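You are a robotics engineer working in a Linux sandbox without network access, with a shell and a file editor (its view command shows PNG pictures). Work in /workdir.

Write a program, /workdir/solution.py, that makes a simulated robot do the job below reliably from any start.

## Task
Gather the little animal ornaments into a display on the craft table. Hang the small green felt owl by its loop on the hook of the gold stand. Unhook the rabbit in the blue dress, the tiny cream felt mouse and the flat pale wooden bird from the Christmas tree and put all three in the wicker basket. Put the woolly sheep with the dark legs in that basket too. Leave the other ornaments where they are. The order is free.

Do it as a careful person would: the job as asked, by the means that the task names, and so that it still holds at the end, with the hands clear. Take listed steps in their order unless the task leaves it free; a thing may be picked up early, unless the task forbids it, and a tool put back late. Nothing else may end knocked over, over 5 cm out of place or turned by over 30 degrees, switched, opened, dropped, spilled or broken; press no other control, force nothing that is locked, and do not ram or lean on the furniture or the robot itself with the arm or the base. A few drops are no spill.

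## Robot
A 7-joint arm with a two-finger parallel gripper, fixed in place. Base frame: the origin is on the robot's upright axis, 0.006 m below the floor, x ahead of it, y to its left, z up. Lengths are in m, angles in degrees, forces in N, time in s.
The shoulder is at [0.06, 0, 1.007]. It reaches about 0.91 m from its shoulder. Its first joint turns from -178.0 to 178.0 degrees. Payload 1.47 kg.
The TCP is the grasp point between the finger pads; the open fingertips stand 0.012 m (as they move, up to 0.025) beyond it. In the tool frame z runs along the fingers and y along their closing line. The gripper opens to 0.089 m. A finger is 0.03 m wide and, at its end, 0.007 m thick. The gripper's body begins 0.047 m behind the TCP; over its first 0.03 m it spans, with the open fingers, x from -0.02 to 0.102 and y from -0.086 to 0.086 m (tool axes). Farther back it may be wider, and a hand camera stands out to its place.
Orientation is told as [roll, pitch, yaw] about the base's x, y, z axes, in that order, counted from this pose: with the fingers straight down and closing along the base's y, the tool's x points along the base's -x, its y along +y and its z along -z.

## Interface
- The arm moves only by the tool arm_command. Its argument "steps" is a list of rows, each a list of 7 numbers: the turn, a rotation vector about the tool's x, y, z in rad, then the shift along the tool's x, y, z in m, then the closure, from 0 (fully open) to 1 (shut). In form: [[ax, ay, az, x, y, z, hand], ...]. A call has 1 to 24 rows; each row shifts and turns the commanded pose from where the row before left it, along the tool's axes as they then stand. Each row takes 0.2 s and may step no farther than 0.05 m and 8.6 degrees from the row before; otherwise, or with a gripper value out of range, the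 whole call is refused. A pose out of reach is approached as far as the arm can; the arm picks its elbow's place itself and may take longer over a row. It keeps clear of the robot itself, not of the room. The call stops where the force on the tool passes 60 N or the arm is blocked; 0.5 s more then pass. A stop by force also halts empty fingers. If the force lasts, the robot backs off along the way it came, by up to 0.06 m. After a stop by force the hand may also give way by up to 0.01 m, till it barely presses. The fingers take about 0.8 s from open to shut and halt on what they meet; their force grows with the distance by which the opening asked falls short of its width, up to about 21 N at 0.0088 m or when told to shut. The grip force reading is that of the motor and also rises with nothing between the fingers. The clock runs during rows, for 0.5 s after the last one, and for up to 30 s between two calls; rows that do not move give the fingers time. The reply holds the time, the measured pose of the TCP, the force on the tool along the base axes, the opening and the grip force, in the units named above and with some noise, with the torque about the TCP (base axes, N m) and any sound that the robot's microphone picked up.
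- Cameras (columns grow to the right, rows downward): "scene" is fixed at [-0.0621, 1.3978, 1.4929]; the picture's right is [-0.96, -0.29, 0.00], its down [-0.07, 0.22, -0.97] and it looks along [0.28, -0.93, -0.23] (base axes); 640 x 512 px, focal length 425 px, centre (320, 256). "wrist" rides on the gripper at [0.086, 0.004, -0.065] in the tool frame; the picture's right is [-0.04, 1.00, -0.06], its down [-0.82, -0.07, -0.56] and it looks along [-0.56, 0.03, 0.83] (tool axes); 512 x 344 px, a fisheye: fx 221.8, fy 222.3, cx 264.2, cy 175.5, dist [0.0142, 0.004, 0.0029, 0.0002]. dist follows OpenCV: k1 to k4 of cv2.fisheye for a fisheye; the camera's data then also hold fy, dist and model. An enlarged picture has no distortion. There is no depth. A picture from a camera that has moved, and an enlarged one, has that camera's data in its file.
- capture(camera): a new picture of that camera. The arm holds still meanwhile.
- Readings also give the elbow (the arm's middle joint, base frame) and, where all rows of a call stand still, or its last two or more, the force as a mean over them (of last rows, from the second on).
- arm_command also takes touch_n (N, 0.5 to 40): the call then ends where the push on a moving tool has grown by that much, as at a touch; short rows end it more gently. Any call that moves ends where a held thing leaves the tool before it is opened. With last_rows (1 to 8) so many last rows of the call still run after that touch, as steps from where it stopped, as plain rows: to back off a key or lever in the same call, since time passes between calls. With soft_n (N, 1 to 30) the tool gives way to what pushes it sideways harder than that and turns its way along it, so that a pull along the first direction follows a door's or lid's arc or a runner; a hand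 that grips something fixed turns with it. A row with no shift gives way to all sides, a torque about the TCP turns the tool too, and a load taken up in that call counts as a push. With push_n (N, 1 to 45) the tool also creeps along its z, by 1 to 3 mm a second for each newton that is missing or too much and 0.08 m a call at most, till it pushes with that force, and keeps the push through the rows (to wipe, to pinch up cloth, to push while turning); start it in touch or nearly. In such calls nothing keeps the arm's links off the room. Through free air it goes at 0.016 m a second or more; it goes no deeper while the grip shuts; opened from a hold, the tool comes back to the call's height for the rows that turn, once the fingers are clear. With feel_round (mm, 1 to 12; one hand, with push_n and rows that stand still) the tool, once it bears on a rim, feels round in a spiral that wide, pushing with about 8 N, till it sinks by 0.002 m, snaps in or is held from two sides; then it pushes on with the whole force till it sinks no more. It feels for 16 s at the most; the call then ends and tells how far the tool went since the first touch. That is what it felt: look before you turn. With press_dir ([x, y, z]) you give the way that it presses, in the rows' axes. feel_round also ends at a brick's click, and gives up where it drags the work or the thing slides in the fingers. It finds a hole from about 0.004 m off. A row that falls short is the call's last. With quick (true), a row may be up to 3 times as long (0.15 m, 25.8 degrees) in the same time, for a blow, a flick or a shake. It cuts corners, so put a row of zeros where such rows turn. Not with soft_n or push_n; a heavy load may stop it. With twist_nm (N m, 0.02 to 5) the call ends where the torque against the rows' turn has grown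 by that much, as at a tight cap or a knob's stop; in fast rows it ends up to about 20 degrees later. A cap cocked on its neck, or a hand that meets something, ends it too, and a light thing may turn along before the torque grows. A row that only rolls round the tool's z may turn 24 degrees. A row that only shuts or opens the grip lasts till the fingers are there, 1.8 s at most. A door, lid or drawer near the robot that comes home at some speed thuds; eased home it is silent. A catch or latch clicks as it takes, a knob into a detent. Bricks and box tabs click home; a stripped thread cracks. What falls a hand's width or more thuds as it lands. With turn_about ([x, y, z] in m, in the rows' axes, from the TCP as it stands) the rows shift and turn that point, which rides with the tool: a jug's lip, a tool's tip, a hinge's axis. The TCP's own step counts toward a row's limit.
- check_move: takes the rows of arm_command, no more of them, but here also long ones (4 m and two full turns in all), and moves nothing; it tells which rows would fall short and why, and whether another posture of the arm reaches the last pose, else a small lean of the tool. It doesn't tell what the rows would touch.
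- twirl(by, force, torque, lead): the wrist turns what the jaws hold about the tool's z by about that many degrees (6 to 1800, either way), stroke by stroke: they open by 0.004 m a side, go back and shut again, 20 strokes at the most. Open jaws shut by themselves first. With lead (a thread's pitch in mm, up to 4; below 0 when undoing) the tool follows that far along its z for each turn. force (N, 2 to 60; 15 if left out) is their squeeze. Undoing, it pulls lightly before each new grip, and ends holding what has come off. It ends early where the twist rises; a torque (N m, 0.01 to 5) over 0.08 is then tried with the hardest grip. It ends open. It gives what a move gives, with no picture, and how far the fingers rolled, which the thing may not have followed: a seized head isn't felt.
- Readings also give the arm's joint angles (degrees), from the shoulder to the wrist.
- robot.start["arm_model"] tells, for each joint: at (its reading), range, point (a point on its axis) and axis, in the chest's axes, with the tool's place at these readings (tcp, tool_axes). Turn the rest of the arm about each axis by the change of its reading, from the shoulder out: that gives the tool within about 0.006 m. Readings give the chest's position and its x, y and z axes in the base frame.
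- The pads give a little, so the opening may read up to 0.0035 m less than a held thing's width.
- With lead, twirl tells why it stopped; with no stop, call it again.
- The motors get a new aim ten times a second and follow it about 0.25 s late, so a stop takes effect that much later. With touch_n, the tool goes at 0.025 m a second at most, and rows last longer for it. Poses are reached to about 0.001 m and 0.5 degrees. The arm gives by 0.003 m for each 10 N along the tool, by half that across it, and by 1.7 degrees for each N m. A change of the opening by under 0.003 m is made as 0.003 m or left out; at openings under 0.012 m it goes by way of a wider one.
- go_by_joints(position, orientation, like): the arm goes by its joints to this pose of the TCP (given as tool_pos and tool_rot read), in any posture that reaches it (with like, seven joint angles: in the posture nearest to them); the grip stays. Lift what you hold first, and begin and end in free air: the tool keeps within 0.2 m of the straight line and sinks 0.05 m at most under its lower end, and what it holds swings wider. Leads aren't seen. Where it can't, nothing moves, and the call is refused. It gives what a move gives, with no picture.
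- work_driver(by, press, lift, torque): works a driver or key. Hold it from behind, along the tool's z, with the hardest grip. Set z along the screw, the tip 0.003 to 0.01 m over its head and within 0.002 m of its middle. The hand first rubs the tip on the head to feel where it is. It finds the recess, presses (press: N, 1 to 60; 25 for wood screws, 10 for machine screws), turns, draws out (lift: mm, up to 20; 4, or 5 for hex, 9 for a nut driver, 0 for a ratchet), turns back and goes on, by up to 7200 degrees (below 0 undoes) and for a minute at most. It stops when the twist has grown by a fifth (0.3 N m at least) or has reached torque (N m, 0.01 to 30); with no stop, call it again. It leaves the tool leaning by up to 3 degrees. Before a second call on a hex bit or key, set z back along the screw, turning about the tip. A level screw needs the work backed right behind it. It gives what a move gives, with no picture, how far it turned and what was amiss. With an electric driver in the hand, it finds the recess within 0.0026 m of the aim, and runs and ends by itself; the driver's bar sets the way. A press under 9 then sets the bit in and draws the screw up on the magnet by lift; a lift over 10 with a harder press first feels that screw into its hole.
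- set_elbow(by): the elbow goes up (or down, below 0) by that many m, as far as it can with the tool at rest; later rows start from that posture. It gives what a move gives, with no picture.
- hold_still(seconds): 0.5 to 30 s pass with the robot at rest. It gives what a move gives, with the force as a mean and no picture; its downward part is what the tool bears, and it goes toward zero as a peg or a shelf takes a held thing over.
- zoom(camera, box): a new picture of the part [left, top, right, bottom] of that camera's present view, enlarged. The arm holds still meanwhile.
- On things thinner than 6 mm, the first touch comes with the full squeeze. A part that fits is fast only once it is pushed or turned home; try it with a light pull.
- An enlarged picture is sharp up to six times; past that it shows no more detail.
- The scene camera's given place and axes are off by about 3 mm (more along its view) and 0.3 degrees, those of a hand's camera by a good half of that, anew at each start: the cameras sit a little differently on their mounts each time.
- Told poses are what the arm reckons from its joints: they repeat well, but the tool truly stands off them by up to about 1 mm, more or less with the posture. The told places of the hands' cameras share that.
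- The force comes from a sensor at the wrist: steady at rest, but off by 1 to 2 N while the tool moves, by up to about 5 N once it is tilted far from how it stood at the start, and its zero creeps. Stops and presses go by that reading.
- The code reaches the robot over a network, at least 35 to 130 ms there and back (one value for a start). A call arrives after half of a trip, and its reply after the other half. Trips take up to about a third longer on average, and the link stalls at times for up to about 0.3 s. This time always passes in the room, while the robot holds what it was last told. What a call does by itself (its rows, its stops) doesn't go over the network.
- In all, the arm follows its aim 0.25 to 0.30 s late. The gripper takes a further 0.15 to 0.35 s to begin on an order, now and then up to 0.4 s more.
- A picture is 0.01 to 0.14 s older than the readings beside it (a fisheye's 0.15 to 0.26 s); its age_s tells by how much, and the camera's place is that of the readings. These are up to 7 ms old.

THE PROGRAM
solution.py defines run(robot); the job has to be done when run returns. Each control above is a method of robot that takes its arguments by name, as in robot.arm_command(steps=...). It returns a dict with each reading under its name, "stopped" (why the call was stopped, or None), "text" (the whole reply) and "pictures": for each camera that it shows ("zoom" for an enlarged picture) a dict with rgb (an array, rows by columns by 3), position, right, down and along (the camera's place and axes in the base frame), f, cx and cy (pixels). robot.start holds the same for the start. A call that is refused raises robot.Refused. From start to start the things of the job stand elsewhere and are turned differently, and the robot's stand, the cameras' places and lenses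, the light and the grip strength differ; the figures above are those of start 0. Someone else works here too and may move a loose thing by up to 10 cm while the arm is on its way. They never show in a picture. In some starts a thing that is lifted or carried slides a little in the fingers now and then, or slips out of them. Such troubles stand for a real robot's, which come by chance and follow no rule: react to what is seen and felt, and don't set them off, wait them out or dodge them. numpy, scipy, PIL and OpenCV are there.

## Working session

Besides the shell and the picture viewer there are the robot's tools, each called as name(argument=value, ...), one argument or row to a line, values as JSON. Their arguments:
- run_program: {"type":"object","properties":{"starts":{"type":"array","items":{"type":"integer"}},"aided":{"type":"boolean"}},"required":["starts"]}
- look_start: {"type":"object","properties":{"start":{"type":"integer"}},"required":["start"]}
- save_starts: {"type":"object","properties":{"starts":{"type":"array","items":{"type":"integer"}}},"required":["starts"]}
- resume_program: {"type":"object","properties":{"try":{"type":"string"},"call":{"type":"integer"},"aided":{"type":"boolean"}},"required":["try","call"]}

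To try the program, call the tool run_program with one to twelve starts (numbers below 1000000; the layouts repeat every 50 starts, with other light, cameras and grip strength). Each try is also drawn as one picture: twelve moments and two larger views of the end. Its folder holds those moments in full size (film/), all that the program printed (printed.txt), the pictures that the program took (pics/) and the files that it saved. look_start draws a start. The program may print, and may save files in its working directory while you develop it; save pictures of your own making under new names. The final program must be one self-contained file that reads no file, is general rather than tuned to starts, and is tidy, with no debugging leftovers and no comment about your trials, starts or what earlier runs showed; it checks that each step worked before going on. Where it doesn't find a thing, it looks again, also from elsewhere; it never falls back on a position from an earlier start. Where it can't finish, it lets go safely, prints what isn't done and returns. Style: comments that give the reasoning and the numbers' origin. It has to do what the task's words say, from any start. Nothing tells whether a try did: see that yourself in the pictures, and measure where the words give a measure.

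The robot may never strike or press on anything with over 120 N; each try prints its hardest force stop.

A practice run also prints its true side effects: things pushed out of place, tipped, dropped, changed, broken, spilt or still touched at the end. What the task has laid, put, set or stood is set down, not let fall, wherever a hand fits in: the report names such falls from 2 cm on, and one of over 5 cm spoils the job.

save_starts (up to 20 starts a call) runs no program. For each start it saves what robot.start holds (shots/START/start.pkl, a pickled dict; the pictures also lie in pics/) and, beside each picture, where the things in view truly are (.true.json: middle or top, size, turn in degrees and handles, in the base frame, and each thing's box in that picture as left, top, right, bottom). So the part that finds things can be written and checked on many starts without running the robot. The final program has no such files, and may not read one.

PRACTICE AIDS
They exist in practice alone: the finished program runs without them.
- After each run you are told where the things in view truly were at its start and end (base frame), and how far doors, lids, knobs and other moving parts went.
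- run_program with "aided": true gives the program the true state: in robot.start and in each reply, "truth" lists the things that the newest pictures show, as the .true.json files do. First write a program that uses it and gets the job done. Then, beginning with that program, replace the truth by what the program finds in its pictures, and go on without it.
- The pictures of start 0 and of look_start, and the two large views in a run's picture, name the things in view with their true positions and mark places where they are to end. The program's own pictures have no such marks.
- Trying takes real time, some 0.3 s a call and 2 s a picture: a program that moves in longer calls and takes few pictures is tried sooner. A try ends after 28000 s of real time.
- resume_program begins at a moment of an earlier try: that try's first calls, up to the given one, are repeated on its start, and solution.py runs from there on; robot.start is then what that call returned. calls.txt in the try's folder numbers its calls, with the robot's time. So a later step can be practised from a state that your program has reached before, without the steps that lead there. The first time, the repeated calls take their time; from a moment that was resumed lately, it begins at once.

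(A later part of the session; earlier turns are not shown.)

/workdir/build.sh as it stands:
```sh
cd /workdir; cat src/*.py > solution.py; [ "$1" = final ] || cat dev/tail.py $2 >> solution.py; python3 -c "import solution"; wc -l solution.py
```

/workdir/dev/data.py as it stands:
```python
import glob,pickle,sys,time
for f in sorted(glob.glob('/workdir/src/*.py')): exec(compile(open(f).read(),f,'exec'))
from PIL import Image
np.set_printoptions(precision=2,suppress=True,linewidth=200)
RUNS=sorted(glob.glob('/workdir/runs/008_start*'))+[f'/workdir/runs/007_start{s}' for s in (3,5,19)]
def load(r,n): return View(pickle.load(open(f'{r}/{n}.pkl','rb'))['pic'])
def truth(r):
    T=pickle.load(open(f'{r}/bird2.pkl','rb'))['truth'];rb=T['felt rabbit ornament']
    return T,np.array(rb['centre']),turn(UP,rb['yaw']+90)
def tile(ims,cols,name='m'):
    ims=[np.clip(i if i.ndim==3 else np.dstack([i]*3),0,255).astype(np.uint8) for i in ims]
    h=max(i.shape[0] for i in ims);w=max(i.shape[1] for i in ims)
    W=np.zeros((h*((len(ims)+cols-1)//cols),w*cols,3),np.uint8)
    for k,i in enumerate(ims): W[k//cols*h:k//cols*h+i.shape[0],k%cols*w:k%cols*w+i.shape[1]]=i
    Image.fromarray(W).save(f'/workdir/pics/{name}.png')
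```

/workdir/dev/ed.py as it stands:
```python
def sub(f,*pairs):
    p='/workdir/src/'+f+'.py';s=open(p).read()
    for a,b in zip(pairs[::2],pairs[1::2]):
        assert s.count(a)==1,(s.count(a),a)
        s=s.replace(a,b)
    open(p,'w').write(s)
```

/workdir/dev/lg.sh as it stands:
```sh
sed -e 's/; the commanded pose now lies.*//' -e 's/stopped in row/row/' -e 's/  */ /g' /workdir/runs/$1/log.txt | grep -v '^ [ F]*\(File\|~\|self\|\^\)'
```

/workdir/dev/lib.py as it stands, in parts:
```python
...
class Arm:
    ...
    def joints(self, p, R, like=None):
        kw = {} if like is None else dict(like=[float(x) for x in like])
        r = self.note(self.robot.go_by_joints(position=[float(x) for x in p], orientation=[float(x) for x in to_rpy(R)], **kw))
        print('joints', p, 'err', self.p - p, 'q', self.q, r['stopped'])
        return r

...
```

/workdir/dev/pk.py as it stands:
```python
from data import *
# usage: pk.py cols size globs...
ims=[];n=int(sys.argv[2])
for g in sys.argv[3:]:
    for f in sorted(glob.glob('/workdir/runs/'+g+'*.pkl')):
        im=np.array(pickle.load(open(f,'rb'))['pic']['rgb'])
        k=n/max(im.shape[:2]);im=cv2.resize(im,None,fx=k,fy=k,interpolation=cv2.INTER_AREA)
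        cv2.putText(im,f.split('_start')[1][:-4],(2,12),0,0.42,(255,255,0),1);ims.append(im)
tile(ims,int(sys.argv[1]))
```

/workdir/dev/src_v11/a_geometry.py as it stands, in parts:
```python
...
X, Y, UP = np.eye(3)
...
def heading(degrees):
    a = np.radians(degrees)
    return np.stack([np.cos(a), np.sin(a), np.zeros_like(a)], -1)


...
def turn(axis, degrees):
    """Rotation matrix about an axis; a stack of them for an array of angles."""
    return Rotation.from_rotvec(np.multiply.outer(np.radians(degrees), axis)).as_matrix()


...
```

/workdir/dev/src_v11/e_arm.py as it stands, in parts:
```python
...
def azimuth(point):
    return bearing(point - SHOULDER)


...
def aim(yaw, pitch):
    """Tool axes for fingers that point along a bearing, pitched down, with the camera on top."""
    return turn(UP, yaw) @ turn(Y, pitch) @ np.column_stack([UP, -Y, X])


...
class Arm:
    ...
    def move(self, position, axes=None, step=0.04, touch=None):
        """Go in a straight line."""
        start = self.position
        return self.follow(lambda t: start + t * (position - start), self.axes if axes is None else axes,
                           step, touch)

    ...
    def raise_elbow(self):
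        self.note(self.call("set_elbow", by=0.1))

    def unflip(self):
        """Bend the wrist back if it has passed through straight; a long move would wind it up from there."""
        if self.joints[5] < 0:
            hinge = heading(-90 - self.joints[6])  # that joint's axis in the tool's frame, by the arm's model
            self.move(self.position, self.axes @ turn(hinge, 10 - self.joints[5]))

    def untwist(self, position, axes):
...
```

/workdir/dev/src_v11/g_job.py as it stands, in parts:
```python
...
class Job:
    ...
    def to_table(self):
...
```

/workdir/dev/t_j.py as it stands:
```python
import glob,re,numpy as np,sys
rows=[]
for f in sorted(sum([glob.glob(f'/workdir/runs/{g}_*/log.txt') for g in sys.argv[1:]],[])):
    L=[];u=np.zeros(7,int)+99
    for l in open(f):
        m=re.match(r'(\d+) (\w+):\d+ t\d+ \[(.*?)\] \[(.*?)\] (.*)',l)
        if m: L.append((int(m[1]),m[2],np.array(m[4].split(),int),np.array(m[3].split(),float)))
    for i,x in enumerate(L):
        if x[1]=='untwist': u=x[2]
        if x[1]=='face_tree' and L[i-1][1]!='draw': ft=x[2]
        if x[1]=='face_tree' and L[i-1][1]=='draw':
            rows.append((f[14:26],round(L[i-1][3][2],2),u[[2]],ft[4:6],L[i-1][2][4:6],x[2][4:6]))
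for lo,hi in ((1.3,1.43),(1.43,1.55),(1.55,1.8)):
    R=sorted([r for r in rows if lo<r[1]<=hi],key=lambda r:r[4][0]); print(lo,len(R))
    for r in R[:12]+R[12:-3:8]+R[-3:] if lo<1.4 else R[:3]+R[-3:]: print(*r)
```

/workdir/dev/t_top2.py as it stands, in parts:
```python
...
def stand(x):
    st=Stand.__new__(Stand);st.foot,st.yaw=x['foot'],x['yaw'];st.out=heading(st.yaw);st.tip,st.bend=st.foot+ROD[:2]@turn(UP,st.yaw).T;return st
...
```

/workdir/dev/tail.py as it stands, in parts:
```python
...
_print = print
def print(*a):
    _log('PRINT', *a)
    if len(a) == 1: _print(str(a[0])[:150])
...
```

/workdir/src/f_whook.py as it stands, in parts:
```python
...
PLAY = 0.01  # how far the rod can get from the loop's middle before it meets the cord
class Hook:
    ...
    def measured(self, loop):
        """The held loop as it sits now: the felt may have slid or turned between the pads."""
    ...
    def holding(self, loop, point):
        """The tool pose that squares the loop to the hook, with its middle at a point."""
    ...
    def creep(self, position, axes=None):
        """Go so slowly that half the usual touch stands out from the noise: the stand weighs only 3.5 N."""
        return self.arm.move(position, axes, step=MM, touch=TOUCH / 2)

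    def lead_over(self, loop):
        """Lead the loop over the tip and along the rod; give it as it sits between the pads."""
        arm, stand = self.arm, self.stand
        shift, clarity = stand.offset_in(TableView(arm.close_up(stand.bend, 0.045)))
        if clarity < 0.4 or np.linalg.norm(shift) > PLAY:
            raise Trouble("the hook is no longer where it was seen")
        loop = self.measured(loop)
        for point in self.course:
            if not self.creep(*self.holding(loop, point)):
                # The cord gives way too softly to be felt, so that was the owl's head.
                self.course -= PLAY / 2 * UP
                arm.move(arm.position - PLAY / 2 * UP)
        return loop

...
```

run_program(
  starts=[509,470,506,510,511,505,507,516],
)

```text
start 509: the program ran to its end; ended at 136 s after 81 calls; force stops 0; side effects: none; picture: runs/098_start509/film.png
truly, at the start (base frame, m): felt owl ornament middle [0.409, 0.372, 0.772], turned 41.0 degrees; display stand hook top [0.538, 0.527, 1.061], turned -145.0 degrees; wooden bird ornament middle [0.483, -0.178, 1.39], turned -52.0 degrees; wicker basket middle [0.187, 0.542, 0.808], turned 32.0 degrees; felt rabbit ornament middle [0.534, -0.246, 1.588], turned -52.0 degrees; felt mouse ornament middle [0.521, -0.165, 1.516], turned -52.0 degrees; felt sheep ornament middle [0.331, 0.276, 0.771], turned 44.0 degrees; large lace bow middle [0.381, -0.269, 1.125], turned -52.0 degrees; teal paper honeycomb ball middle [0.672, 0.021, 1.301], turned -52.0 degrees; large ribbon bow middle [0.395, -0.35, 1.238], turned -52.0 degrees; pink paper honeycomb drop middle [0.433, -0.347, 1.062], turned -52.0 degrees; knitted skate ornament middle [0.453, -0.406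, 1.324], turned -52.0 degrees
truly, at the end (base frame, m): felt owl ornament middle [0.528, 0.535, 1.022], turned 159.0 degrees; display stand hook top [0.534, 0.526, 1.061], turned -144.0 degrees; wooden bird ornament middle [0.483, -0.178, 1.39], turned -52.0 degrees; wicker basket middle [0.187, 0.542, 0.808], turned 32.0 degrees; felt rabbit ornament middle [0.534, -0.246, 1.588], turned -52.0 degrees; felt mouse ornament middle [0.521, -0.165, 1.516], turned -52.0 degrees; felt sheep ornament middle [0.331, 0.276, 0.771], turned 44.0 degrees
truly, parts that move: green fold-out ornament cover turns from 0 (shut) to 355 (open) degrees: -0 at the start, -0 to -0 on the way, -0 at the end
error [-0.014]
True
- - - - - - - - - - T3

start 470: the program ran to its end; ended at 120 s after 69 calls; force stops 0; side effects: none; picture: runs/098_start470/film.png
truly, at the start (base frame, m): felt owl ornament middle [0.422, 0.373, 0.764], turned 44.0 degrees; display stand hook top [0.535, 0.528, 1.053], turned -126.0 degrees; wicker basket middle [0.214, 0.467, 0.798], turned 127.0 degrees; felt rabbit ornament middle [0.575, -0.239, 1.581], turned -49.0 degrees; felt mouse ornament middle [0.558, -0.159, 1.509], turned -49.0 degrees; felt sheep ornament middle [0.349, 0.273, 0.763], turned 43.0 degrees; large lace bow middle [0.423, -0.269, 1.117], turned -49.0 degrees; large ribbon bow middle [0.44, -0.349, 1.23], turned -49.0 degrees; teal paper honeycomb ball middle [0.7, 0.034, 1.294], turned -49.0 degrees; pink paper honeycomb drop middle [0.479, -0.345, 1.055], turned -49.0 degrees; knitted skate ornament middle [0.501, -0.402, 1.316], turned -49.0 degrees
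truly, at the end (base frame, m): felt owl ornament middle [0.523, 0.532, 1.014], turned 171.0 degrees; display stand hook top [0.532, 0.526, 1.053], turned -123.0 degrees; wicker basket middle [0.214, 0.467, 0.798], turned 127.0 degrees; felt rabbit ornament middle [0.575, -0.239, 1.581], turned -49.0 degrees; felt mouse ornament middle [0.558, -0.159, 1.509], turned -49.0 degrees; felt sheep ornament middle [0.349, 0.273, 0.763], turned 43.0 degrees
truly, parts that move: green fold-out ornament cover turns from 0 (shut) to 355 (open) degrees: -0 at the start, -0 to -0 on the way, -0 at the end
error [0.014]
True
- - T7 - T12

start 506: the program ran to its end; ended at 241 s after 132 calls; force stops 0; side effects: none; picture: runs/098_start506/film.png
truly, at the start (base frame, m): felt owl ornament middle [0.432, 0.419, 0.781], turned 48.0 degrees; display stand hook top [0.551, 0.572, 1.07], turned -129.0 degrees; wooden bird ornament middle [0.582, -0.115, 1.399], turned -44.0 degrees; wicker basket middle [0.22, 0.553, 0.817], turned -56.0 degrees; felt rabbit ornament middle [0.642, -0.176, 1.598], turned -44.0 degrees; felt mouse ornament middle [0.617, -0.097, 1.525], turned -44.0 degrees; felt sheep ornament middle [0.369, 0.314, 0.78], turned 51.0 degrees; large lace bow middle [0.494, -0.22, 1.134], turned -44.0 degrees; large ribbon bow middle [0.518, -0.298, 1.247], turned -44.0 degrees; pink paper honeycomb drop middle [0.556, -0.29, 1.072], turned -44.0 degrees; teal paper honeycomb ball middle [0.741, 0.108, 1.311], turned -44.0 degrees; knitted skate ornament middle [0.583, -0.345, 1.333], turned -44.0 degrees
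truly, at the end (base frame, m): felt owl ornament middle [0.557, 0.565, 1.031], turned 169.0 degrees; display stand hook top [0.571, 0.554, 1.07], turned -128.0 degrees; wooden bird ornament middle [0.582, -0.115, 1.399], turned -44.0 degrees; wicker basket middle [0.176, 0.609, 0.817], turned -56.0 degrees; felt rabbit ornament middle [0.642, -0.176, 1.598], turned -44.0 degrees; felt mouse ornament middle [0.617, -0.097, 1.525], turned -44.0 degrees; felt sheep ornament middle [0.369, 0.314, 0.78], turned 51.0 degrees
truly, parts that move: green fold-out ornament cover turns from 0 (shut) to 355 (open) degrees: -0 at the start, -0 to -0 on the way, -0 at the end
error [0.014]
The owl: the hook is no longer where it was seen.
True
- - - - - - - - - - - T9

start 510: the program ran to its end; ended at 122 s after 72 calls; force stops 0; side effects: none; picture: runs/098_start510/film.png
truly, at the start (base frame, m): felt owl ornament middle [0.407, 0.583, 0.78], turned 53.0 degrees; display stand hook top [0.491, 0.744, 1.069], turned -114.0 degrees; wicker basket middle [0.181, 0.68, 0.816], turned -14.0 degrees; felt rabbit ornament middle [0.656, 0.003, 1.597], turned -40.0 degrees; felt mouse ornament middle [0.626, 0.079, 1.525], turned -40.0 degrees; felt sheep ornament middle [0.351, 0.473, 0.779], turned 55.0 degrees; large lace bow middle [0.511, -0.051, 1.133], turned -40.0 degrees; large ribbon bow middle [0.54, -0.128, 1.246], turned -40.0 degrees; pink paper honeycomb drop middle [0.577, -0.117, 1.071], turned -40.0 degrees; knitted skate ornament middle [0.608, -0.17, 1.332], turned -40.0 degrees; white paper honeycomb drop middle [0.569, -0.229, 1.056], turned -40.0 degrees; large bead garland middle [0.733, -0.123, 1.23]; small ribbon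 bow middle [0.682, -0.287, 1.095], turned -40.0 degrees
truly, at the end (base frame, m): felt owl ornament middle [0.469, 0.749, 1.03], turned -174.0 degrees; display stand hook top [0.487, 0.742, 1.069], turned -110.0 degrees; wicker basket middle [0.181, 0.68, 0.816], turned -14.0 degrees; felt rabbit ornament middle [0.656, 0.003, 1.597], turned -40.0 degrees; felt mouse ornament middle [0.626, 0.079, 1.525], turned -40.0 degrees; felt sheep ornament middle [0.351, 0.473, 0.779], turned 55.0 degrees
truly, parts that move: right table drawer slides from 0 (shut) to 320 (open) mm: 0 at the start, 0 to 0 on the way, 0 at the end; green fold-out ornament cover turns from 0 (shut) to 355 (open) degrees: -0 at the start, -0 to -0 on the way, -0 at the end
error [0.014]
True
- - T4 T9 T8

start 511: the program ran to its end; ended at 365 s after 208 calls; force stops 0; side effects: none; picture: runs/098_start511/film.png
truly, at the start (base frame, m): felt owl ornament middle [0.392, 0.349, 0.78], turned 43.0 degrees; display stand hook top [0.502, 0.515, 1.069], turned -131.0 degrees; wooden bird ornament middle [0.487, -0.198, 1.397], turned -50.0 degrees; wicker basket middle [0.15, 0.535, 0.816], turned -47.0 degrees; felt rabbit ornament middle [0.54, -0.264, 1.596], turned -50.0 degrees; felt mouse ornament middle [0.524, -0.183, 1.524], turned -50.0 degrees; felt sheep ornament middle [0.319, 0.251, 0.779], turned 45.0 degrees; large lace bow middle [0.389, -0.292, 1.133], turned -50.0 degrees; teal paper honeycomb ball middle [0.668, 0.008, 1.309], turned -50.0 degrees; large ribbon bow middle [0.405, -0.373, 1.245], turned -50.0 degrees; pink paper honeycomb drop middle [0.443, -0.368, 1.07], turned -50.0 degrees
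truly, at the end (base frame, m): felt owl ornament middle [0.497, 0.514, 1.029], turned 173.0 degrees; display stand hook top [0.498, 0.512, 1.069], turned -128.0 degrees; wooden bird ornament middle [0.487, -0.198, 1.397], turned -50.0 degrees; wicker basket middle [0.15, 0.535, 0.816], turned -47.0 degrees; felt rabbit ornament middle [0.54, -0.264, 1.596], turned -50.0 degrees; felt mouse ornament middle [0.524, -0.183, 1.524], turned -50.0 degrees; felt sheep ornament middle [0.319, 0.251, 0.779], turned 45.0 degrees
truly, parts that move: green fold-out ornament cover turns from 0 (shut) to 355 (open) degrees: -0 at the start, -0 to -0 on the way, -0 at the end
error [-0.014]
The owl: it slipped from the fingers.
The owl: it slipped from the fingers.
True
- - - - - - - - - - T2

start 505: the program ran to its end; ended at 676 s after 420 calls; force stops 0; side effects: owl on the floor; display stand was pushed out of place; picture: runs/098_start505/film.png
truly, at the start (base frame, m): felt owl ornament middle [0.528, -0.006, 0.78], turned -1.0 degrees; display stand hook top [0.76, 0.032, 1.069], turned 161.0 degrees; wooden bird ornament middle [0.232, -0.477, 1.397], turned -92.0 degrees; wicker basket middle [0.487, 0.367, 0.813], turned -86.0 degrees; felt rabbit ornament middle [0.227, -0.562, 1.596], turned -92.0 degrees; felt mouse ornament middle [0.269, -0.491, 1.524], turned -92.0 degrees; felt sheep ornament middle [0.406, -0.032, 0.779], turned 1.0 degrees
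truly, at the end (base frame, m): display stand hook top [0.76, -0.026, 1.069], turned 150.0 degrees; wooden bird ornament middle [0.232, -0.477, 1.397], turned -92.0 degrees; wicker basket middle [0.487, 0.367, 0.813], turned -86.0 degrees; felt rabbit ornament middle [0.227, -0.562, 1.596], turned -92.0 degrees; felt mouse ornament middle [0.269, -0.491, 1.524], turned -92.0 degrees; felt sheep ornament middle [0.4, -0.034, 0.779], turned 9.0 degrees
truly, parts that move: green fold-out ornament cover turns from 0 (shut) to 355 (open) degrees: -0 at the start, -0 to -0 on the way, -0 at the end; brown fold-out ornament cover turns from 0 (shut) to 355 (open) degrees: 354.8 at the start, 354.8 to 354.8 on the way, 354.8 at the end
error [0.014]
The owl: the hook is no longer where it was seen.
The owl: the hook is no longer where it was seen.
The owl: the hook is no longer where it was seen.
On the way back: it slipped from the fingers.
The owl: the owl was not seen on the table.
The owl: the owl was not seen on the table.
The owl: the owl was not seen on the table.
The owl: the owl was not seen on the table.
False
- - - - - - - - - - - - - - - - - -

start 507: the program ran to its end; ended at 136 s after 82 calls; force stops 0; side effects: none; picture: runs/098_start507/film.png
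truly, at the start (base frame, m): felt owl ornament middle [0.386, 0.321, 0.778], turned 45.0 degrees; display stand hook top [0.494, 0.484, 1.067], turned -126.0 degrees; wicker basket middle [0.197, 0.449, 0.813], turned -47.0 degrees; felt rabbit ornament middle [0.58, -0.28, 1.594], turned -45.0 degrees; felt mouse ornament middle [0.557, -0.201, 1.522], turned -45.0 degrees; felt sheep ornament middle [0.321, 0.216, 0.777], turned 47.0 degrees; large lace bow middle [0.431, -0.32, 1.131], turned -45.0 degrees; teal paper honeycomb ball middle [0.686, 0.001, 1.307], turned -45.0 degrees; large ribbon bow middle [0.453, -0.399, 1.243], turned -45.0 degrees; pink paper honeycomb drop middle [0.491, -0.392, 1.068], turned -45.0 degrees
truly, at the end (base frame, m): felt owl ornament middle [0.486, 0.49, 1.028], turned 177.0 degrees; display stand hook top [0.497, 0.482, 1.067], turned -126.0 degrees; wicker basket middle [0.197, 0.449, 0.813], turned -47.0 degrees; felt rabbit ornament middle [0.58, -0.28, 1.594], turned -45.0 degrees; felt mouse ornament middle [0.557, -0.201, 1.522], turned -45.0 degrees; felt sheep ornament middle [0.321, 0.216, 0.777], turned 47.0 degrees
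truly, parts that move: green fold-out ornament cover turns from 0 (shut) to 355 (open) degrees: -0 at the start, -0 to -0 on the way, -0 at the end
error [0.014]
True
- - T8 T3 - - - - - - T6

start 516: the program ran to its end; ended at 403 s after 227 calls; force stops 0; side effects: none; picture: runs/098_start516/film.png
truly, at the start (base frame, m): felt owl ornament middle [0.464, 0.419, 0.767], turned 43.0 degrees; display stand hook top [0.565, 0.597, 1.056], turned -142.0 degrees; wooden bird ornament middle [0.581, -0.125, 1.385], turned -47.0 degrees; wicker basket middle [0.226, 0.515, 0.803], turned 131.0 degrees; felt rabbit ornament middle [0.637, -0.189, 1.584], turned -47.0 degrees; felt mouse ornament middle [0.617, -0.109, 1.512], turned -47.0 degrees; felt sheep ornament middle [0.396, 0.316, 0.766], turned 45.0 degrees; large lace bow middle [0.486, -0.223, 1.12], turned -47.0 degrees; large ribbon bow middle [0.506, -0.303, 1.233], turned -47.0 degrees; pink paper honeycomb drop middle [0.544, -0.297, 1.058], turned -47.0 degrees; teal paper honeycomb ball middle [0.753, 0.089, 1.297], turned -47.0 degrees; knitted skate ornament middle [0.568, -0.354, 1.319], turned -47.0 degrees
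truly, at the end (base frame, m): felt owl ornament middle [0.549, 0.6, 1.017], turned 164.0 degrees; display stand hook top [0.557, 0.592, 1.056], turned -137.0 degrees; wooden bird ornament middle [0.581, -0.125, 1.385], turned -47.0 degrees; wicker basket middle [0.297, 0.542, 0.803], turned 132.0 degrees; felt rabbit ornament middle [0.637, -0.189, 1.584], turned -47.0 degrees; felt mouse ornament middle [0.617, -0.109, 1.512], turned -47.0 degrees; felt sheep ornament middle [0.396, 0.316, 0.766], turned 45.0 degrees
truly, parts that move: green fold-out ornament cover turns from 0 (shut) to 355 (open) degrees: -0 at the start, -0 to -0 on the way, -0 at the end; right table drawer slides from 0 (shut) to 320 (open) mm: 0 at the start, 0 to 0 on the way, 0 at the end
error [-0.014]
The owl: the loop did not go over the hook.
The owl: it has to be taken anew where there is more room.
True
- - - T3 - - - - T6 T4 - - - - T10 T7 - - - - - - - - - - - - - - - - - - T3
```

```bash
cd /workdir/dev; python3 - <<'E'
from ed import *
sub('f_whook','''        loop = self.measured(loop)
        for point in self.course:
            if not self.creep(*self.holding(loop, point)):
                # The cord gives way too softly to be felt, so that was the owl's head.
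                self.course -= PLAY / 2 * UP
''','''        loop, lowered = self.measured(loop), 0
        for point in self.course:
            if not self.creep(*self.holding(loop, point - lowered * UP)):
                # The owl's head or the cord has got under the rod, and would lift the stand.
                lowered += PLAY / 2
''')
E
sh lg.sh 098_start505 | awk '/approach/{p=1} p' | grep -v 'FIT Lying\|survey' | awk '{print} /untwist/{exit}' | cut -c1-170; ls ../runs/098_start505/*pkl | sed 's/.*\///' | sed -n '14,22p' | tr '\n' ' '; python3 pk.py 5 380 '098_start505/0[45]*' '098_start506/0[45]*'
```

```text
40 approach:1073 t62 [0.57 0.044 0.925] [ 3 4 2 123 0 43 0] [0.3 0. 0.3] 0.0164 24.7
41 raise_elbow:834 t63 [0.57 0.044 0.925] [ 3 4 2 123 0 43 0] [0.2 0. 0.2] 0.0164 25.1 out of reach, approached as far as the arm can: row 1
42 approach:1076 t65 [0.62 0.05 1.035] [ 8 11 -3 147 0 -60 1] [0. 0.4 0.2] 0.0164 25.3
43 approach:1078 t66 [0.69 0.107 1.046] [ 27 27 1 118 51 -57 -27] [0. 0.3 0.3] 0.0164 24.6
44 approach:1080 t70 [0.765 0.089 1.035] [ 24 37 -2 102 48 -50 -29] [0.2 0.4 0.6] 0.0164 25.3
 OFFSET [-1. -1. -1.] 0.89
 FIT Loop measured knot=[0.78 0.086 1.063] seen=[0.678 0.848]
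48 lead_over:1095 t75 [0.75 0.085 1.04 ] [ 25 35 -3 104 52 -51 -30] [0.4 0.4 0.2] 0.0164 25.4
49 lead_over:1095 t79 [0.745 0.068 1.041] [ 24 34 -3 107 50 -51 -29] [0.3 0.7 0.7] 0.0164 24.9
50 lead_over:1095 t83 [0.743 0.056 1.034] [ 22 33 -3 109 47 -52 -26] [0.2 0.6 0.5] 0.0164 25.1
51 lead_over:1095 t86 [0.737 0.045 1.033] [ 20 32 -3 112 43 -52 -23] [0.4 0.4 0.6] 0.0164 24.5
53 thread:1109 t89 [0.737 0.045 1.02 ] [ 20 33 -3 112 42 -54 -21] [0.2 0.3 0.6] 0.0164 25.1
54 thread:1110 t94 [0.737 0.045 1.001] [ 20 36 -2 112 41 -56 -19] [0.4 0.2 0.6] 0.0164 25.7
55 thread:1115 t96 [0.753 0.092 1.002] [ 25 40 -2 103 50 -54 -26] [0.2 0.3 0.5] 0.0164 24.7
56 thread:1116 t98 [0.744 0.084 1.046] [ 25 33 -3 106 52 -51 -30] [0.4 0.3 0.3] 0.0164 24.9
 OFFSET [ -4.2 -17.5 2.5] 0.91
PRINT The owl: the hook is no longer where it was seen.
58 to_table:1227 t99 [0.69 0.108 1.046] [ 28 26 0 118 51 -57 -27] [0.4 0.2 0.5] 0.0164 24.8
59 to_table:1227 t102 [0.62 0.049 1.035] [ 9 11 -4 147 -1 -60 1] [0.2 0.3 0.4] 0.0164 24.6
60 to_table:1227 t105 [0.57 0.044 0.925] [ 7 4 -3 123 0 43 0] [ 0.4 -0.2 0.5] 0.0164 25.0
61 to_table:1234 t107 [0.463 0.115 1.22 ] [ 12 -4 3 78 0 105 0] [0.3 0. 0.5] 0.0164 25.2
62 untwist:845 t108 [0.465 0.115 1.22 ] [ 12 -4 3 78 0 105 0] [0.3 0. 0.2] 0.0164 24.8
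032_pick_up_w.pkl 045_lead_over_w.pkl 046_views_w.pkl 047_scene_picture_s.pkl 052_thread_w.pkl 057_lead_over_w.pkl 064_set_down_w.pkl 077_survey_table_w.pkl 079_survey_table_w.pkl 
```

View /workdir/pics/m.png

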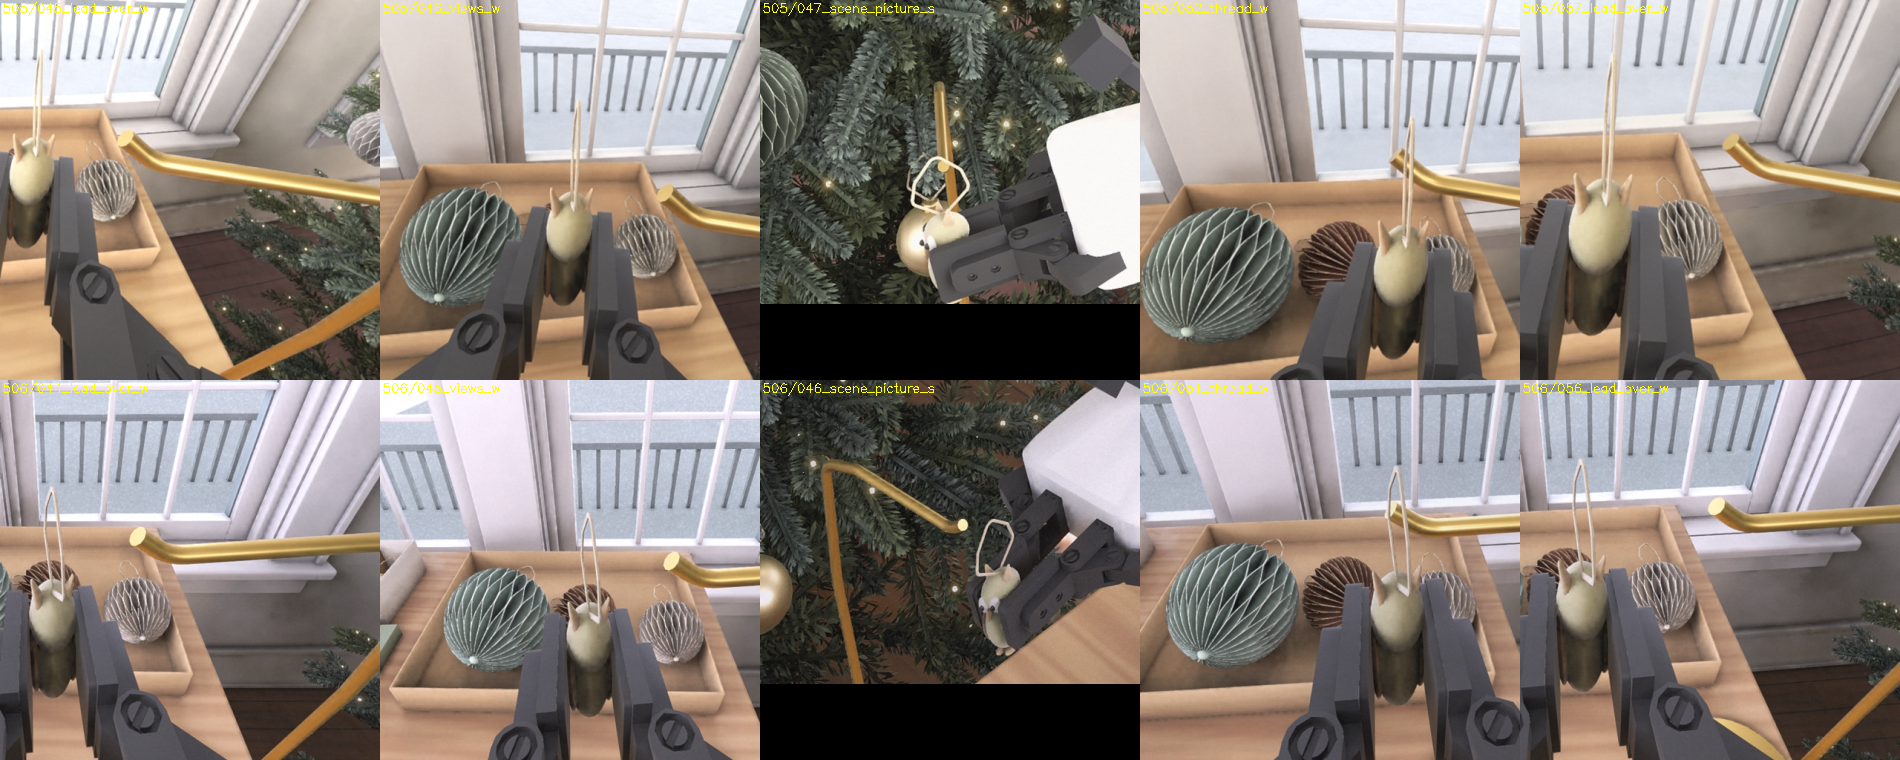

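```bash
cd /workdir/dev; cp -r ../src src_v12; sh lg.sh 094_start465 | awk '$1>=47 && $1<=66 || $1>=108 && $1<=128 || $1>=142 && $1<=152' | grep -v FIT | cut -c1-110; cat kin.py; python3 - <<'E'
import pickle
print(pickle.load(open('/workdir/shots/0/start.pkl','rb'))['arm_model'])
E
python3 t_j.py 094 086 082 | head -30
```

```text
48 to_table:1218 t86 [0.293 0.35 1.22 ] [ 18 -4 35 78 3 105 -2] [ 0.1 -0.2 0. ] 0.0888 0.1
49 untwist:834 t88 [0.292 0.35 1.22 ] [ 43 -4 12 78 1 105 -1] [0.2 0. 0.1] 0.0888 0.1
50 pass_gate:1201 t91 [0.365 0.187 1.501] [ 33 -46 -1 110 -2 35 2] [ 1.6 -0.4 1.1] 0.0888 0.1
51 face_tree:1207 t93 [ 0.344 -0.123 1.51 ] [-10 -56 -5 119 -23 28 16] [ 1.1 -0.2 0.9] 0.0888 0.0
53 face_tree:1207 t94 [ 0.365 -0.053 1.51 ] [ 1 -56 -4 119 -18 27 13] [ 1.4 -0.5 0.7] 0.0888 0.1
55 face_tree:1207 t95 [ 0.36 -0.079 1.51 ] [ -3 -56 -5 119 -20 27 14] [ 1.8 -0.3 1. ] 0.0888 0.2
57 survey_tree:1496 t96 [ 0.343 -0.061 1.519] [ -9 -56 1 114 -20 36 18] [ 1.4 -0.2 1.1] 0.0888 0.1
59 survey_tree:1496 t98 [ 0.331 -0.121 1.48 ] [ 3 -64 -12 126 -19 27 6] [ 1.6 -0.3 0.9] 0.0888 0.0
61 survey_tree:1496 t99 [ 0.317 -0.179 1.53 ] [ 19 -58 -22 104 -14 45 -8] [ 1.2 -0.1 1.1] 0.0888 0.0
63 survey_tree:1496 t100 [ 0.308 -0.228 1.49 ] [ 27 -69 -30 111 -13 41 -18] [ 1.7 -0.2 0.9] 0.0888 0.1
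65 face_tree:1207 t104 [ 0.349 -0.111 1.51 ] [ -9 -56 -5 119 -21 28 15] [ 1.5 -0.3 1. ] 0.0888 0.0
66 look_at_hanging:1510 t112 [ 0.51 -0.136 1.422] [-33 -35 9 124 -27 0 32] [ 1.3 -0.2 0.9] 0.0888 0.0
108 lay_in_basket:1449 t179 [0.171 0.522 0.939] [ 52 8 19 117 27 49 -86] [ 0.2 -0.2 0. ] 0.0288 0.1
109 lay_in_basket:1450 t180 [0.171 0.522 0.939] [ 52 8 19 117 27 49 -86] [ 0.2 -0.2 -0.1] 0.0 22.8
110 look_at_basket:1305 t182 [0.111 0.466 1.016] [ 50 -9 19 124 40 62 -33] [ 0. -0.1 -0.3] 0.0888 0.0
112 to_table:1218 t200 [0.292 0.35 1.22 ] [ 39 -4 16 78 1 105 -1] [0.2 0. 0. ] 0.0888 0.1
113 untwist:834 t201 [0.291 0.351 1.22 ] [ 39 -4 16 78 1 106 -1] [ 0.1 -0.1 0. ] 0.0888 0.0
114 pass_gate:1201 t205 [0.366 0.187 1.499] [ 29 -46 1 110 3 35 -2] [ 1.8 -0.3 1.1] 0.0888 0.0
115 face_tree:1207 t208 [ 0.343 -0.126 1.51 ] [-14 -56 -4 120 -17 26 12] [ 1.4 -0.3 0.9] 0.0888 0.0
116 look_at_hanging:1510 t217 [ 0.441 -0.143 1.349] [-12 -50 -11 137 -80 9 72] [ 1.2 -0.2 0.9] 0.0888 0.1
117 look_at_hanging:1510 t221 [ 0.477 -0.148 1.289] [ -11 -43 -10 136 -113 12 106] [ 1.3 -0.2 1. ] 0.0888 0.0
119 look_at_hanging:1510 t225 [ 0.454 -0.201 1.351] [ -18 -36 -20 122 -109 -15 98] [ 1.5 -0.3 1. ] 0.0888 0.0
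121 look_at_hanging:1510 t229 [ 0.428 -0.258 1.29 ] [ 14 -48 -53 126 -118 -14 82] [ 1.5 -0.3 1.3] 0.0888 0.0
123 unhook:1544 t231 [ 0.478 -0.189 1.363] [ -31 -32 -8 119 -106 -16 102] [ 1.5 -0.3 1. ] 0.0547 0.1
124 unhook:1546 t232 [ 0.478 -0.189 1.363] [ -31 -32 -8 119 -106 -15 102] [ 1.5 -0.3 0.8] 0.0547 0.0
125 unhook:1548 t236 [ 0.56 -0.224 1.363] [ 1 -19 -29 105 -114 -5 105] [ 1.2 -0.2 1.1] 0.0547 0.0
126 take:808 t238 [ 0.56 -0.223 1.364] [ 1 -19 -29 105 -114 -5 105] [1.4 1.1 2. ] 0.0048 26.4
127 take:809 t240 [ 0.56 -0.223 1.364] [ 1 -19 -29 105 -114 -5 105] [1.5 1.2 2.2] 0.0048 26.7
128 unhook:1552 t241 [ 0.561 -0.224 1.376] [ -12 -17 -20 104 -106 -9 100] [ 1.3 -0.6 0.6] 0.0048 26.4
142 draw:1571 t256 [ 0.477 -0.224 1.377] [ -33 -27 -11 113 -104 -21 100] [ 1.5 -0.3 1. ] 0.0048 26.1
143 draw:1571 t257 [ 0.471 -0.223 1.377] [ -34 -28 -11 114 -105 -21 100] [ 1.4 -0.4 0.9] 0.0048 26.3
144 unflip:829 t258 [ 0.471 -0.224 1.375] [-108 -57 35 111 -106 -27 145] [ 0.5 -0.5 0.8] 0.0048 26.4
145 face_tree:1207 t260 [ 0.332 -0.148 1.511] [ -92 -34 5 81 -111 -66 138] [ 1.4 -0.6 1. ] 0.0048 25.9
146 pass_gate:1201 t263 [0.367 0.189 1.501] [-72 -27 25 60 -97 -84 146] [ 1.8 -0.4 1. ] 0.0048 26.0
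147 to_table:1218 t266 [0.348 0.253 1.388] [-106 -13 117 28 -153 -95 169] [ 1.2 -0.3 0.7] 0.0048 26.1 out of r
149 to_table:1218 t267 [0.346 0.256 1.384] [-105 -13 117 29 -154 -95 169] [ 1.2 -0.3 0.8] 0.0048 25.8 out of r
151 to_table:1218 t268 [0.346 0.257 1.382] [-103 -13 117 30 -155 -95 169] [ 1.1 -0.5 0.8] 0.0048 26.1 out of r
from lib import *
import json
from scipy.optimize import least_squares
M=pickle.load(open('/workdir/shots/0/start.pkl','rb'))['arm_model']
CH=np.array([0,0,1.007])
def fk(q,pts=False):
    R=np.eye(3);t=np.zeros(3);P=[]
    for i in range(7):
        P.append(R@M['point'][i]+t+CH)
        Ri=turn(M['axis'][i],q[i]-M['at'][i]);p=np.array(M['point'][i])
        t=t+R@(p-Ri@p);R=R@Ri
    out=R@M['tcp']+t+CH,R@np.array(M['tool_axes']).T
    return (*out,np.array(P)) if pts else out
def ik(p,R,like):
    like=np.array(like,float);rg=np.array(M['range'])
    def f(q):
        a,b=fk(q);return np.r_[(a-p)*1000,Rotation.from_matrix(b.T@R).as_rotvec()*300,(q-like)*0.01]
    s=least_squares(f,like,bounds=(rg[:,0],rg[:,1]));return s.x,np.linalg.norm(s.fun[:6])
def truth(s):
    T={}
    for c in ('scene','wrist'):
        for t in json.load(open(f'/workdir/shots/{s}/pics/000_{c}.true.json'))['things']: T[t['name']]=t
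    r=T['felt rabbit ornament'];return T,np.array(r['centre']),turn(UP,r['yaw']+90)
if __name__=='__main__':
    np.set_printoptions(precision=2,suppress=True,linewidth=200)
    print(fk([60.5,-40.4,5.2,114.3,-107.1,91.5,68.9])); print(fk([0]*7,True))
    for s in (0,2,3,8,10,15,19):
        T,O,Q=truth(s);print(s)
        hk=T['display stand hook']
        for n,P,d in (('mouse',O+Q@[.041,.076,-.1],Q@heading(-55)),('rab',O+Q@[0,0,-.04],Q@heading(-45)),('bird',O+Q@[.004,.1,-.218],Q@heading(-95)),('hook',np.array(hk['top'])-.06*UP,heading(hk['yaw']+180))):
            az=np.degrees(np.arctan2(P[1],P[0]-.06))
            for back in (0.15,0):
                q,e=ik(P-back*d,tool_axes(d,UP),[az,-20,0,90,0,20 if n!='hook' else -40,0]);print('  ',n,back,q.round(),round(e,1),end='')
            print()
{'at': [51.6, -34.87, -21.25, 99.93, -12.98, 112.6, -151.14], 'range': [[-175.0, 175.0], [-116.0, 118.0], [-175.0, 175.0], [-3.0, 181.0], [-175.0, 175.0], [-95.0, 178.0], [-175.0, 175.0]], 'point': [[0.06, 0.0, 0.0], [0.06, 0.0, 0.0], [-0.0441, -0.1313, 0.2404], [-0.0042, -0.1116, 0.2684], [0.2559, 0.0118, 0.4694], [0.2559, 0.0118, 0.4694], [0.3224, 0.0484, 0.3724]], 'axis': [[0.0, 0.0, 1.0], [-0.7837, 0.6212, 0.0], [-0.3552, -0.4481, 0.8204], [-0.5457, 0.812, 0.2072], [0.8089, 0.4457, 0.3835], [-0.4825, 0.8759, -0.0002], [-0.0006, -0.0006, -1.0]], 'slides': [False, False, False, False, False, False, False], 'tcp': [0.3223, 0.0483, 0.2226], 'tool_axes': [[-1.0, 0.0002, 0.0006], [0.0002, 1.0, -0.0006], [-0.0006, -0.0006, -1.0]]}
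1.3 22
086_start465 1.38 [-8] [-50  37] [-108  -20] [-127  -57]
086_start462 1.39 [8] [-33  30] [-92  34] [-64  47]
094_start476 1.4 [-1] [-65  48] [-91  32] [-70  53]
086_start455 1.39 [-8] [-66  50] [-90  34] [-71  54]
086_start460 1.39 [4] [-35  31] [-90  44] [-64  47]
086_start473 1.4 [-5] [-67  50] [-90  31] [-71  53]
094_start503 1.38 [1] [-63  46] [-90  28] [-69  51]
094_start504 1.4 [0] [-64  47] [-89  36] [-70  53]
086_start453 1.39 [0] [-63  46] [-88  26] [-68  51]
086_start454 1.4 [-4] [-63  46] [-88  32] [-70  53]
094_start477 1.4 [7] [-34  31] [-73  18] [-49  37]
086_start468 1.39 [5] [-38  32] [-72  14] [-54  40]
094_start470 1.38 [-2] [-41  33] [-72  12] [-52  39]
094_start478 1.4 [-7] [-50  38] [-66  15] [-52  38]
094_start500 1.39 [6] [-38  32] [-51  12] [-38  32]
094_start475 1.39 [8] [-38  32] [-48  12] [-39  33]
1.43 24
086_start455 1.51 [3] [-66  50] [-60  35] [-66  49]
094_start476 1.52 [-8] [-66  50] [-60  32] [-66  49]
086_start454 1.52 [3] [-61  45] [-58  32] [-63  47]
086_start474 1.51 [12] [-22  28] [-17  18] [-24  28]
094_start502 1.51 [13] [-22  27] [-16  19] [-25  28]
094_start465 1.5 [12] [-21  28] [-15  14] [-24  28]
1.55 22
086_start473 1.63 [0] [-69  52] [-41  34] [-77  60]
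086_start455 1.62 [-1] [-70  53] [-39  44] [-76  60]
094_start476 1.63 [-2] [-68  52] [-38  33] [-76  59]
094_start477 1.63 [-1] [-36  31] [ 5 31] [-8 26]
094_start479 1.63 [0] [-37  32] [ 8 28] [-10  26]
```

```bash
cd /workdir/dev; python3 - <<'E'
from ed import *
sub('e_arm','''        """Bend the wrist back if it has passed through straight; a long move would wind it up from there."""
        if self.joints[5] < 0:
            hinge = heading(-90 - self.joints[6])  # that joint's axis in the tool's frame, by the arm's model
            self.move(self.position, self.axes @ turn(hinge, 10 - self.joints[5]))
''','''        """Bend the level wrist back if it has passed through straight; a long move would wind it up from there.

        It only bends back in the arm's plane, to which raised fingers and a raised elbow bring it.
        """
        if self.joints[5] < 0:
            out = azimuth(self.position)
            self.move(self.position - 0.03 * heading(out), aim(out, -20))
            self.raise_elbow()
            self.move(self.position, aim(out, 15))
''')
E
cat > x14.py <<'E'

def _run(robot):
    job = Job(robot); job.table_end = azimuth(np.array([0.291, 0.35, 0])) - 25; arm = job.arm
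    arm.closure = 1.0 if arm.gap < .03 else 0.0; job.at_tree = True
    try: job.to_table()
    finally: _print(open('log.txt').read()[:1200])
E
cd ..; sh build.sh dev dev/x14.py
```

```text
1744 solution.py
```

resume_program(
  try="094_start465",
  call=143,
)

```text
start 465: the program ran to its end; ended at 270 s after 9 calls; force stops 0; side effects: bird wood is still touched; picture: runs/099_start465/film.png
truly, at the start (base frame, m): felt owl ornament middle [0.431, 0.313, 0.765], turned 46.0 degrees; display stand hook top [0.553, 0.463, 1.054], turned -117.0 degrees; wooden bird ornament middle [0.568, -0.226, 1.382], turned -45.0 degrees; wicker basket middle [0.152, 0.501, 0.799], turned 50.0 degrees; felt rabbit ornament middle [0.626, -0.288, 1.581], turned -45.0 degrees; felt mouse ornament middle [0.603, -0.209, 1.509], turned -45.0 degrees; felt sheep ornament middle [0.366, 0.208, 0.764], turned 47.0 degrees; large lace bow middle [0.477, -0.328, 1.118], turned -45.0 degrees; teal paper honeycomb ball middle [0.732, -0.006, 1.294], turned -45.0 degrees; large ribbon bow middle [0.5, -0.407, 1.23], turned -45.0 degrees; pink paper honeycomb drop middle [0.537, -0.4, 1.055], turned -45.0 degrees; knitted skate ornament middle [0.564, -0.456, 1.317], turned -45.0 degrees; mint bauble middle [0.689, -0.169, 1.576], turned -45.0 degrees; bauble middle [0.744, 0.156, 1.035], turned -45.0 degrees; large bead garland middle [0.692, -0.42, 1.214]
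truly, at the end (base frame, m): felt owl ornament middle [0.431, 0.313, 0.765], turned 46.0 degrees; display stand hook top [0.553, 0.463, 1.054], turned -117.0 degrees; wooden bird ornament middle [0.302, 0.367, 1.212], turned 144.0 degrees; wicker basket middle [0.152, 0.502, 0.799], turned 50.0 degrees; felt rabbit ornament middle [0.626, -0.288, 1.581], turned -45.0 degrees; felt mouse ornament middle [0.152, 0.544, 0.772], turned -170.0 degrees; felt sheep ornament middle [0.106, 0.52, 0.772], turned -44.0 degrees
truly, parts that move: green fold-out ornament cover turns from 0 (shut) to 355 (open) degrees: -0 at the start, -0 to -0 on the way, -0 at the end; right table drawer slides from 0 (shut) to 320 (open) mm: 0 at the start, 0 to 0 on the way, 0 at the end
3 unflip:843 t259 [ 0.445 -0.209  1.377] [-75 -37  23 143 -27 -49  42] [ 1.6 -0.4  0.9] 0.0048 26.1
4 raise_elbow:834 t260 [ 0.446 -0.208  1.378] [-70 -36  21 143 -25 -48  38] [ 2.4 -0.8  2.5] 0.0048 26.3 out of reach, approached as far as the arm can: row 1
5 unflip:845 t262 [ 0.445 -0.208  1.376] [  0 -44 -18 124 -43  28  31] [ 1.2 -0.2  0.9] 0.0048 26.5
6 face_tree:1228 t264 [ 0.333 -0.147  1.51 ] [ -1 -57  -9 117 -43  34  30] [ 1.6 -0.4  0.7] 0.0048 26.0
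7 pass_gate:1222 t266 [0.365 0.188 1.5  ] [ 46 -46  -6 109 -18  37  12] [ 1.7 -0.5  1.1] 0.0048 26.4
8 to_table:1239 t269 [0.291 0.349 1.22 ] [ 56  -4   1  79   0 105   0] [ 0.1 -0.2  0.6] 0.0048 26.3
9 untwist:850 t270 [0.291 0.35  1.22 ] [ 56  -4   1  78   0 105   0] [ 0.1 -0.1  0.2] 0.0048 26.2
```

resume_program(
  try="094_start465",
  call=121,
)

```text
start 465: the program ran to its end; ended at 248 s after 9 calls; force stops 0; side effects: none; picture: runs/100_start465/film.png
truly, at the start (base frame, m): felt owl ornament middle [0.431, 0.313, 0.765], turned 46.0 degrees; display stand hook top [0.553, 0.463, 1.054], turned -117.0 degrees; wooden bird ornament middle [0.568, -0.226, 1.382], turned -45.0 degrees; wicker basket middle [0.152, 0.501, 0.799], turned 50.0 degrees; felt rabbit ornament middle [0.626, -0.288, 1.581], turned -45.0 degrees; felt mouse ornament middle [0.603, -0.209, 1.509], turned -45.0 degrees; felt sheep ornament middle [0.366, 0.208, 0.764], turned 47.0 degrees; large lace bow middle [0.477, -0.328, 1.118], turned -45.0 degrees; teal paper honeycomb ball middle [0.732, -0.006, 1.294], turned -45.0 degrees; large ribbon bow middle [0.5, -0.407, 1.23], turned -45.0 degrees; pink paper honeycomb drop middle [0.537, -0.4, 1.055], turned -45.0 degrees; knitted skate ornament middle [0.564, -0.456, 1.317], turned -45.0 degrees; mint bauble middle [0.689, -0.169, 1.576], turned -45.0 degrees; bauble middle [0.744, 0.156, 1.035], turned -45.0 degrees; large bead garland middle [0.692, -0.42, 1.214]
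truly, at the end (base frame, m): felt owl ornament middle [0.431, 0.313, 0.765], turned 46.0 degrees; display stand hook top [0.553, 0.463, 1.054], turned -117.0 degrees; wooden bird ornament middle [0.568, -0.226, 1.382], turned -45.0 degrees; wicker basket middle [0.152, 0.502, 0.799], turned 50.0 degrees; felt rabbit ornament middle [0.626, -0.288, 1.581], turned -45.0 degrees; felt mouse ornament middle [0.152, 0.544, 0.772], turned -170.0 degrees; felt sheep ornament middle [0.106, 0.52, 0.772], turned -44.0 degrees
truly, parts that move: green fold-out ornament cover turns from 0 (shut) to 355 (open) degrees: -0 at the start, -0 to -0 on the way, -0 at the end; right table drawer slides from 0 (shut) to 320 (open) mm: 0 at the start, 0 to 0 on the way, 0 at the end
3 unflip:843 t231 [ 0.403 -0.241  1.29 ] [  28  -77  -43  151 -153   43   99] [ 1.5 -0.3  0.7] 0.0888 0.0
4 raise_elbow:834 t232 [ 0.403 -0.24   1.29 ] [   0  -57  -28  147 -162   30  136] [ 1.4 -0.5  0.8] 0.0888 0.0
5 unflip:845 t234 [ 0.403 -0.241  1.29 ] [ -72  -37   10  118 -124  -36  128] [ 1.2 -0.3  0.8] 0.0888 0.1
6 face_tree:1228 t236 [ 0.314 -0.178  1.51 ] [ -81  -34    2   80 -126  -58  145] [ 1.1 -0.2  0.7] 0.0888 0.1
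7 pass_gate:1222 t239 [0.366 0.189 1.501] [ -59  -25   24   61 -108  -77  147] [ 1.8 -0.7  1.3] 0.0888 0.2
8 to_table:1239 t242 [0.346 0.254 1.389] [-106  -14  115   28 -150  -96  168] [ 1.1 -0.1  0.8] 0.0888 0.1 out of reach, approached as far as the arm can: row 5 (row 5: joint 6 at its end (1 is at the shoulder); short by 0.019 m and 5.0 degrees)
9 untwist:850 t248 [0.292 0.351 1.22 ] [ 49  -4   7  79   0 105   0] [ 0.1 -0.2  0.2] 0.0888 0.0
```

resume_program(
  try="086_start465",
  call=277,
)

```text
start 465: the program ran to its end; ended at 506 s after 9 calls; force stops 0; side effects: bird wood is still touched; picture: runs/101_start465/film.png
truly, at the start (base frame, m): felt owl ornament middle [0.431, 0.313, 0.765], turned 46.0 degrees; display stand hook top [0.553, 0.463, 1.054], turned -117.0 degrees; wooden bird ornament middle [0.568, -0.226, 1.382], turned -45.0 degrees; wicker basket middle [0.152, 0.501, 0.799], turned 50.0 degrees; felt rabbit ornament middle [0.626, -0.288, 1.581], turned -45.0 degrees; felt mouse ornament middle [0.603, -0.209, 1.509], turned -45.0 degrees; felt sheep ornament middle [0.366, 0.208, 0.764], turned 47.0 degrees; large lace bow middle [0.477, -0.328, 1.118], turned -45.0 degrees; teal paper honeycomb ball middle [0.732, -0.006, 1.294], turned -45.0 degrees; large ribbon bow middle [0.5, -0.407, 1.23], turned -45.0 degrees; pink paper honeycomb drop middle [0.537, -0.4, 1.055], turned -45.0 degrees; knitted skate ornament middle [0.564, -0.456, 1.317], turned -45.0 degrees; mint bauble middle [0.689, -0.169, 1.576], turned -45.0 degrees; bauble middle [0.744, 0.156, 1.035], turned -45.0 degrees; large bead garland middle [0.692, -0.42, 1.214]
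truly, at the end (base frame, m): felt owl ornament middle [0.431, 0.313, 0.765], turned 46.0 degrees; display stand hook top [0.553, 0.463, 1.054], turned -117.0 degrees; wooden bird ornament middle [0.36, 0.259, 1.407], turned 44.0 degrees; wicker basket middle [0.152, 0.501, 0.799], turned 50.0 degrees; felt rabbit ornament middle [0.626, -0.288, 1.581], turned -45.0 degrees; felt mouse ornament middle [0.114, 0.506, 0.772], turned -141.0 degrees; felt sheep ornament middle [0.399, 0.693, 0.764], turned -145.0 degrees
3 unflip:843 t496 [ 0.444 -0.206  1.376] [  20  -55  -32  132 -147   27  116] [ 1.2 -0.6  0.6] 0.0048 26.1
4 raise_elbow:834 t498 [ 0.445 -0.206  1.377] [ -17  -43   -9  128 -171   16  164] [ 1.4 -0.6  0.9] 0.0048 26.3 out of reach, approached as far as the arm can: row 1
5 unflip:845 t500 [ 0.444 -0.205  1.377] [ -61  -24   13   89 -148  -43  155] [0.8 0.  1. ] 0.0048 26.5
6 face_tree:1228 t501 [ 0.334 -0.146  1.51 ] [ -64  -33    1   79 -135  -54  150] [ 1.1 -0.3  1.3] 0.0048 26.0
7 pass_gate:1222 t504 [0.367 0.188 1.498] [ -42  -22   22   60 -121  -72  152] [ 1.9 -0.8  1.1] 0.0048 26.4
8 to_table:1239 t506 [0.349 0.249 1.396] [-104  -15  104   28 -143  -96  166] [ 0.9 -0.1  0.7] 0.0048 26.3 out of reach, approached as far as the arm can: row 5 (row 5: joint 6 at its end (1 is at the shoulder); short by 0.028 m and 7.0 degrees)

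muth(position), -5, 0, 85, 0, 100, 0]))
                        ^^^^^^^^^^^^^^^^^^^^^^^^^^^^^^^^^^^^^^^^^^^^^^^
  File "solution.py", line 736, in call
    raise Trouble(f"{control} was refused: {refusal}") from None
<run_path>.Trouble: go_by_joints was refused: it found no way there; nothing moved
```

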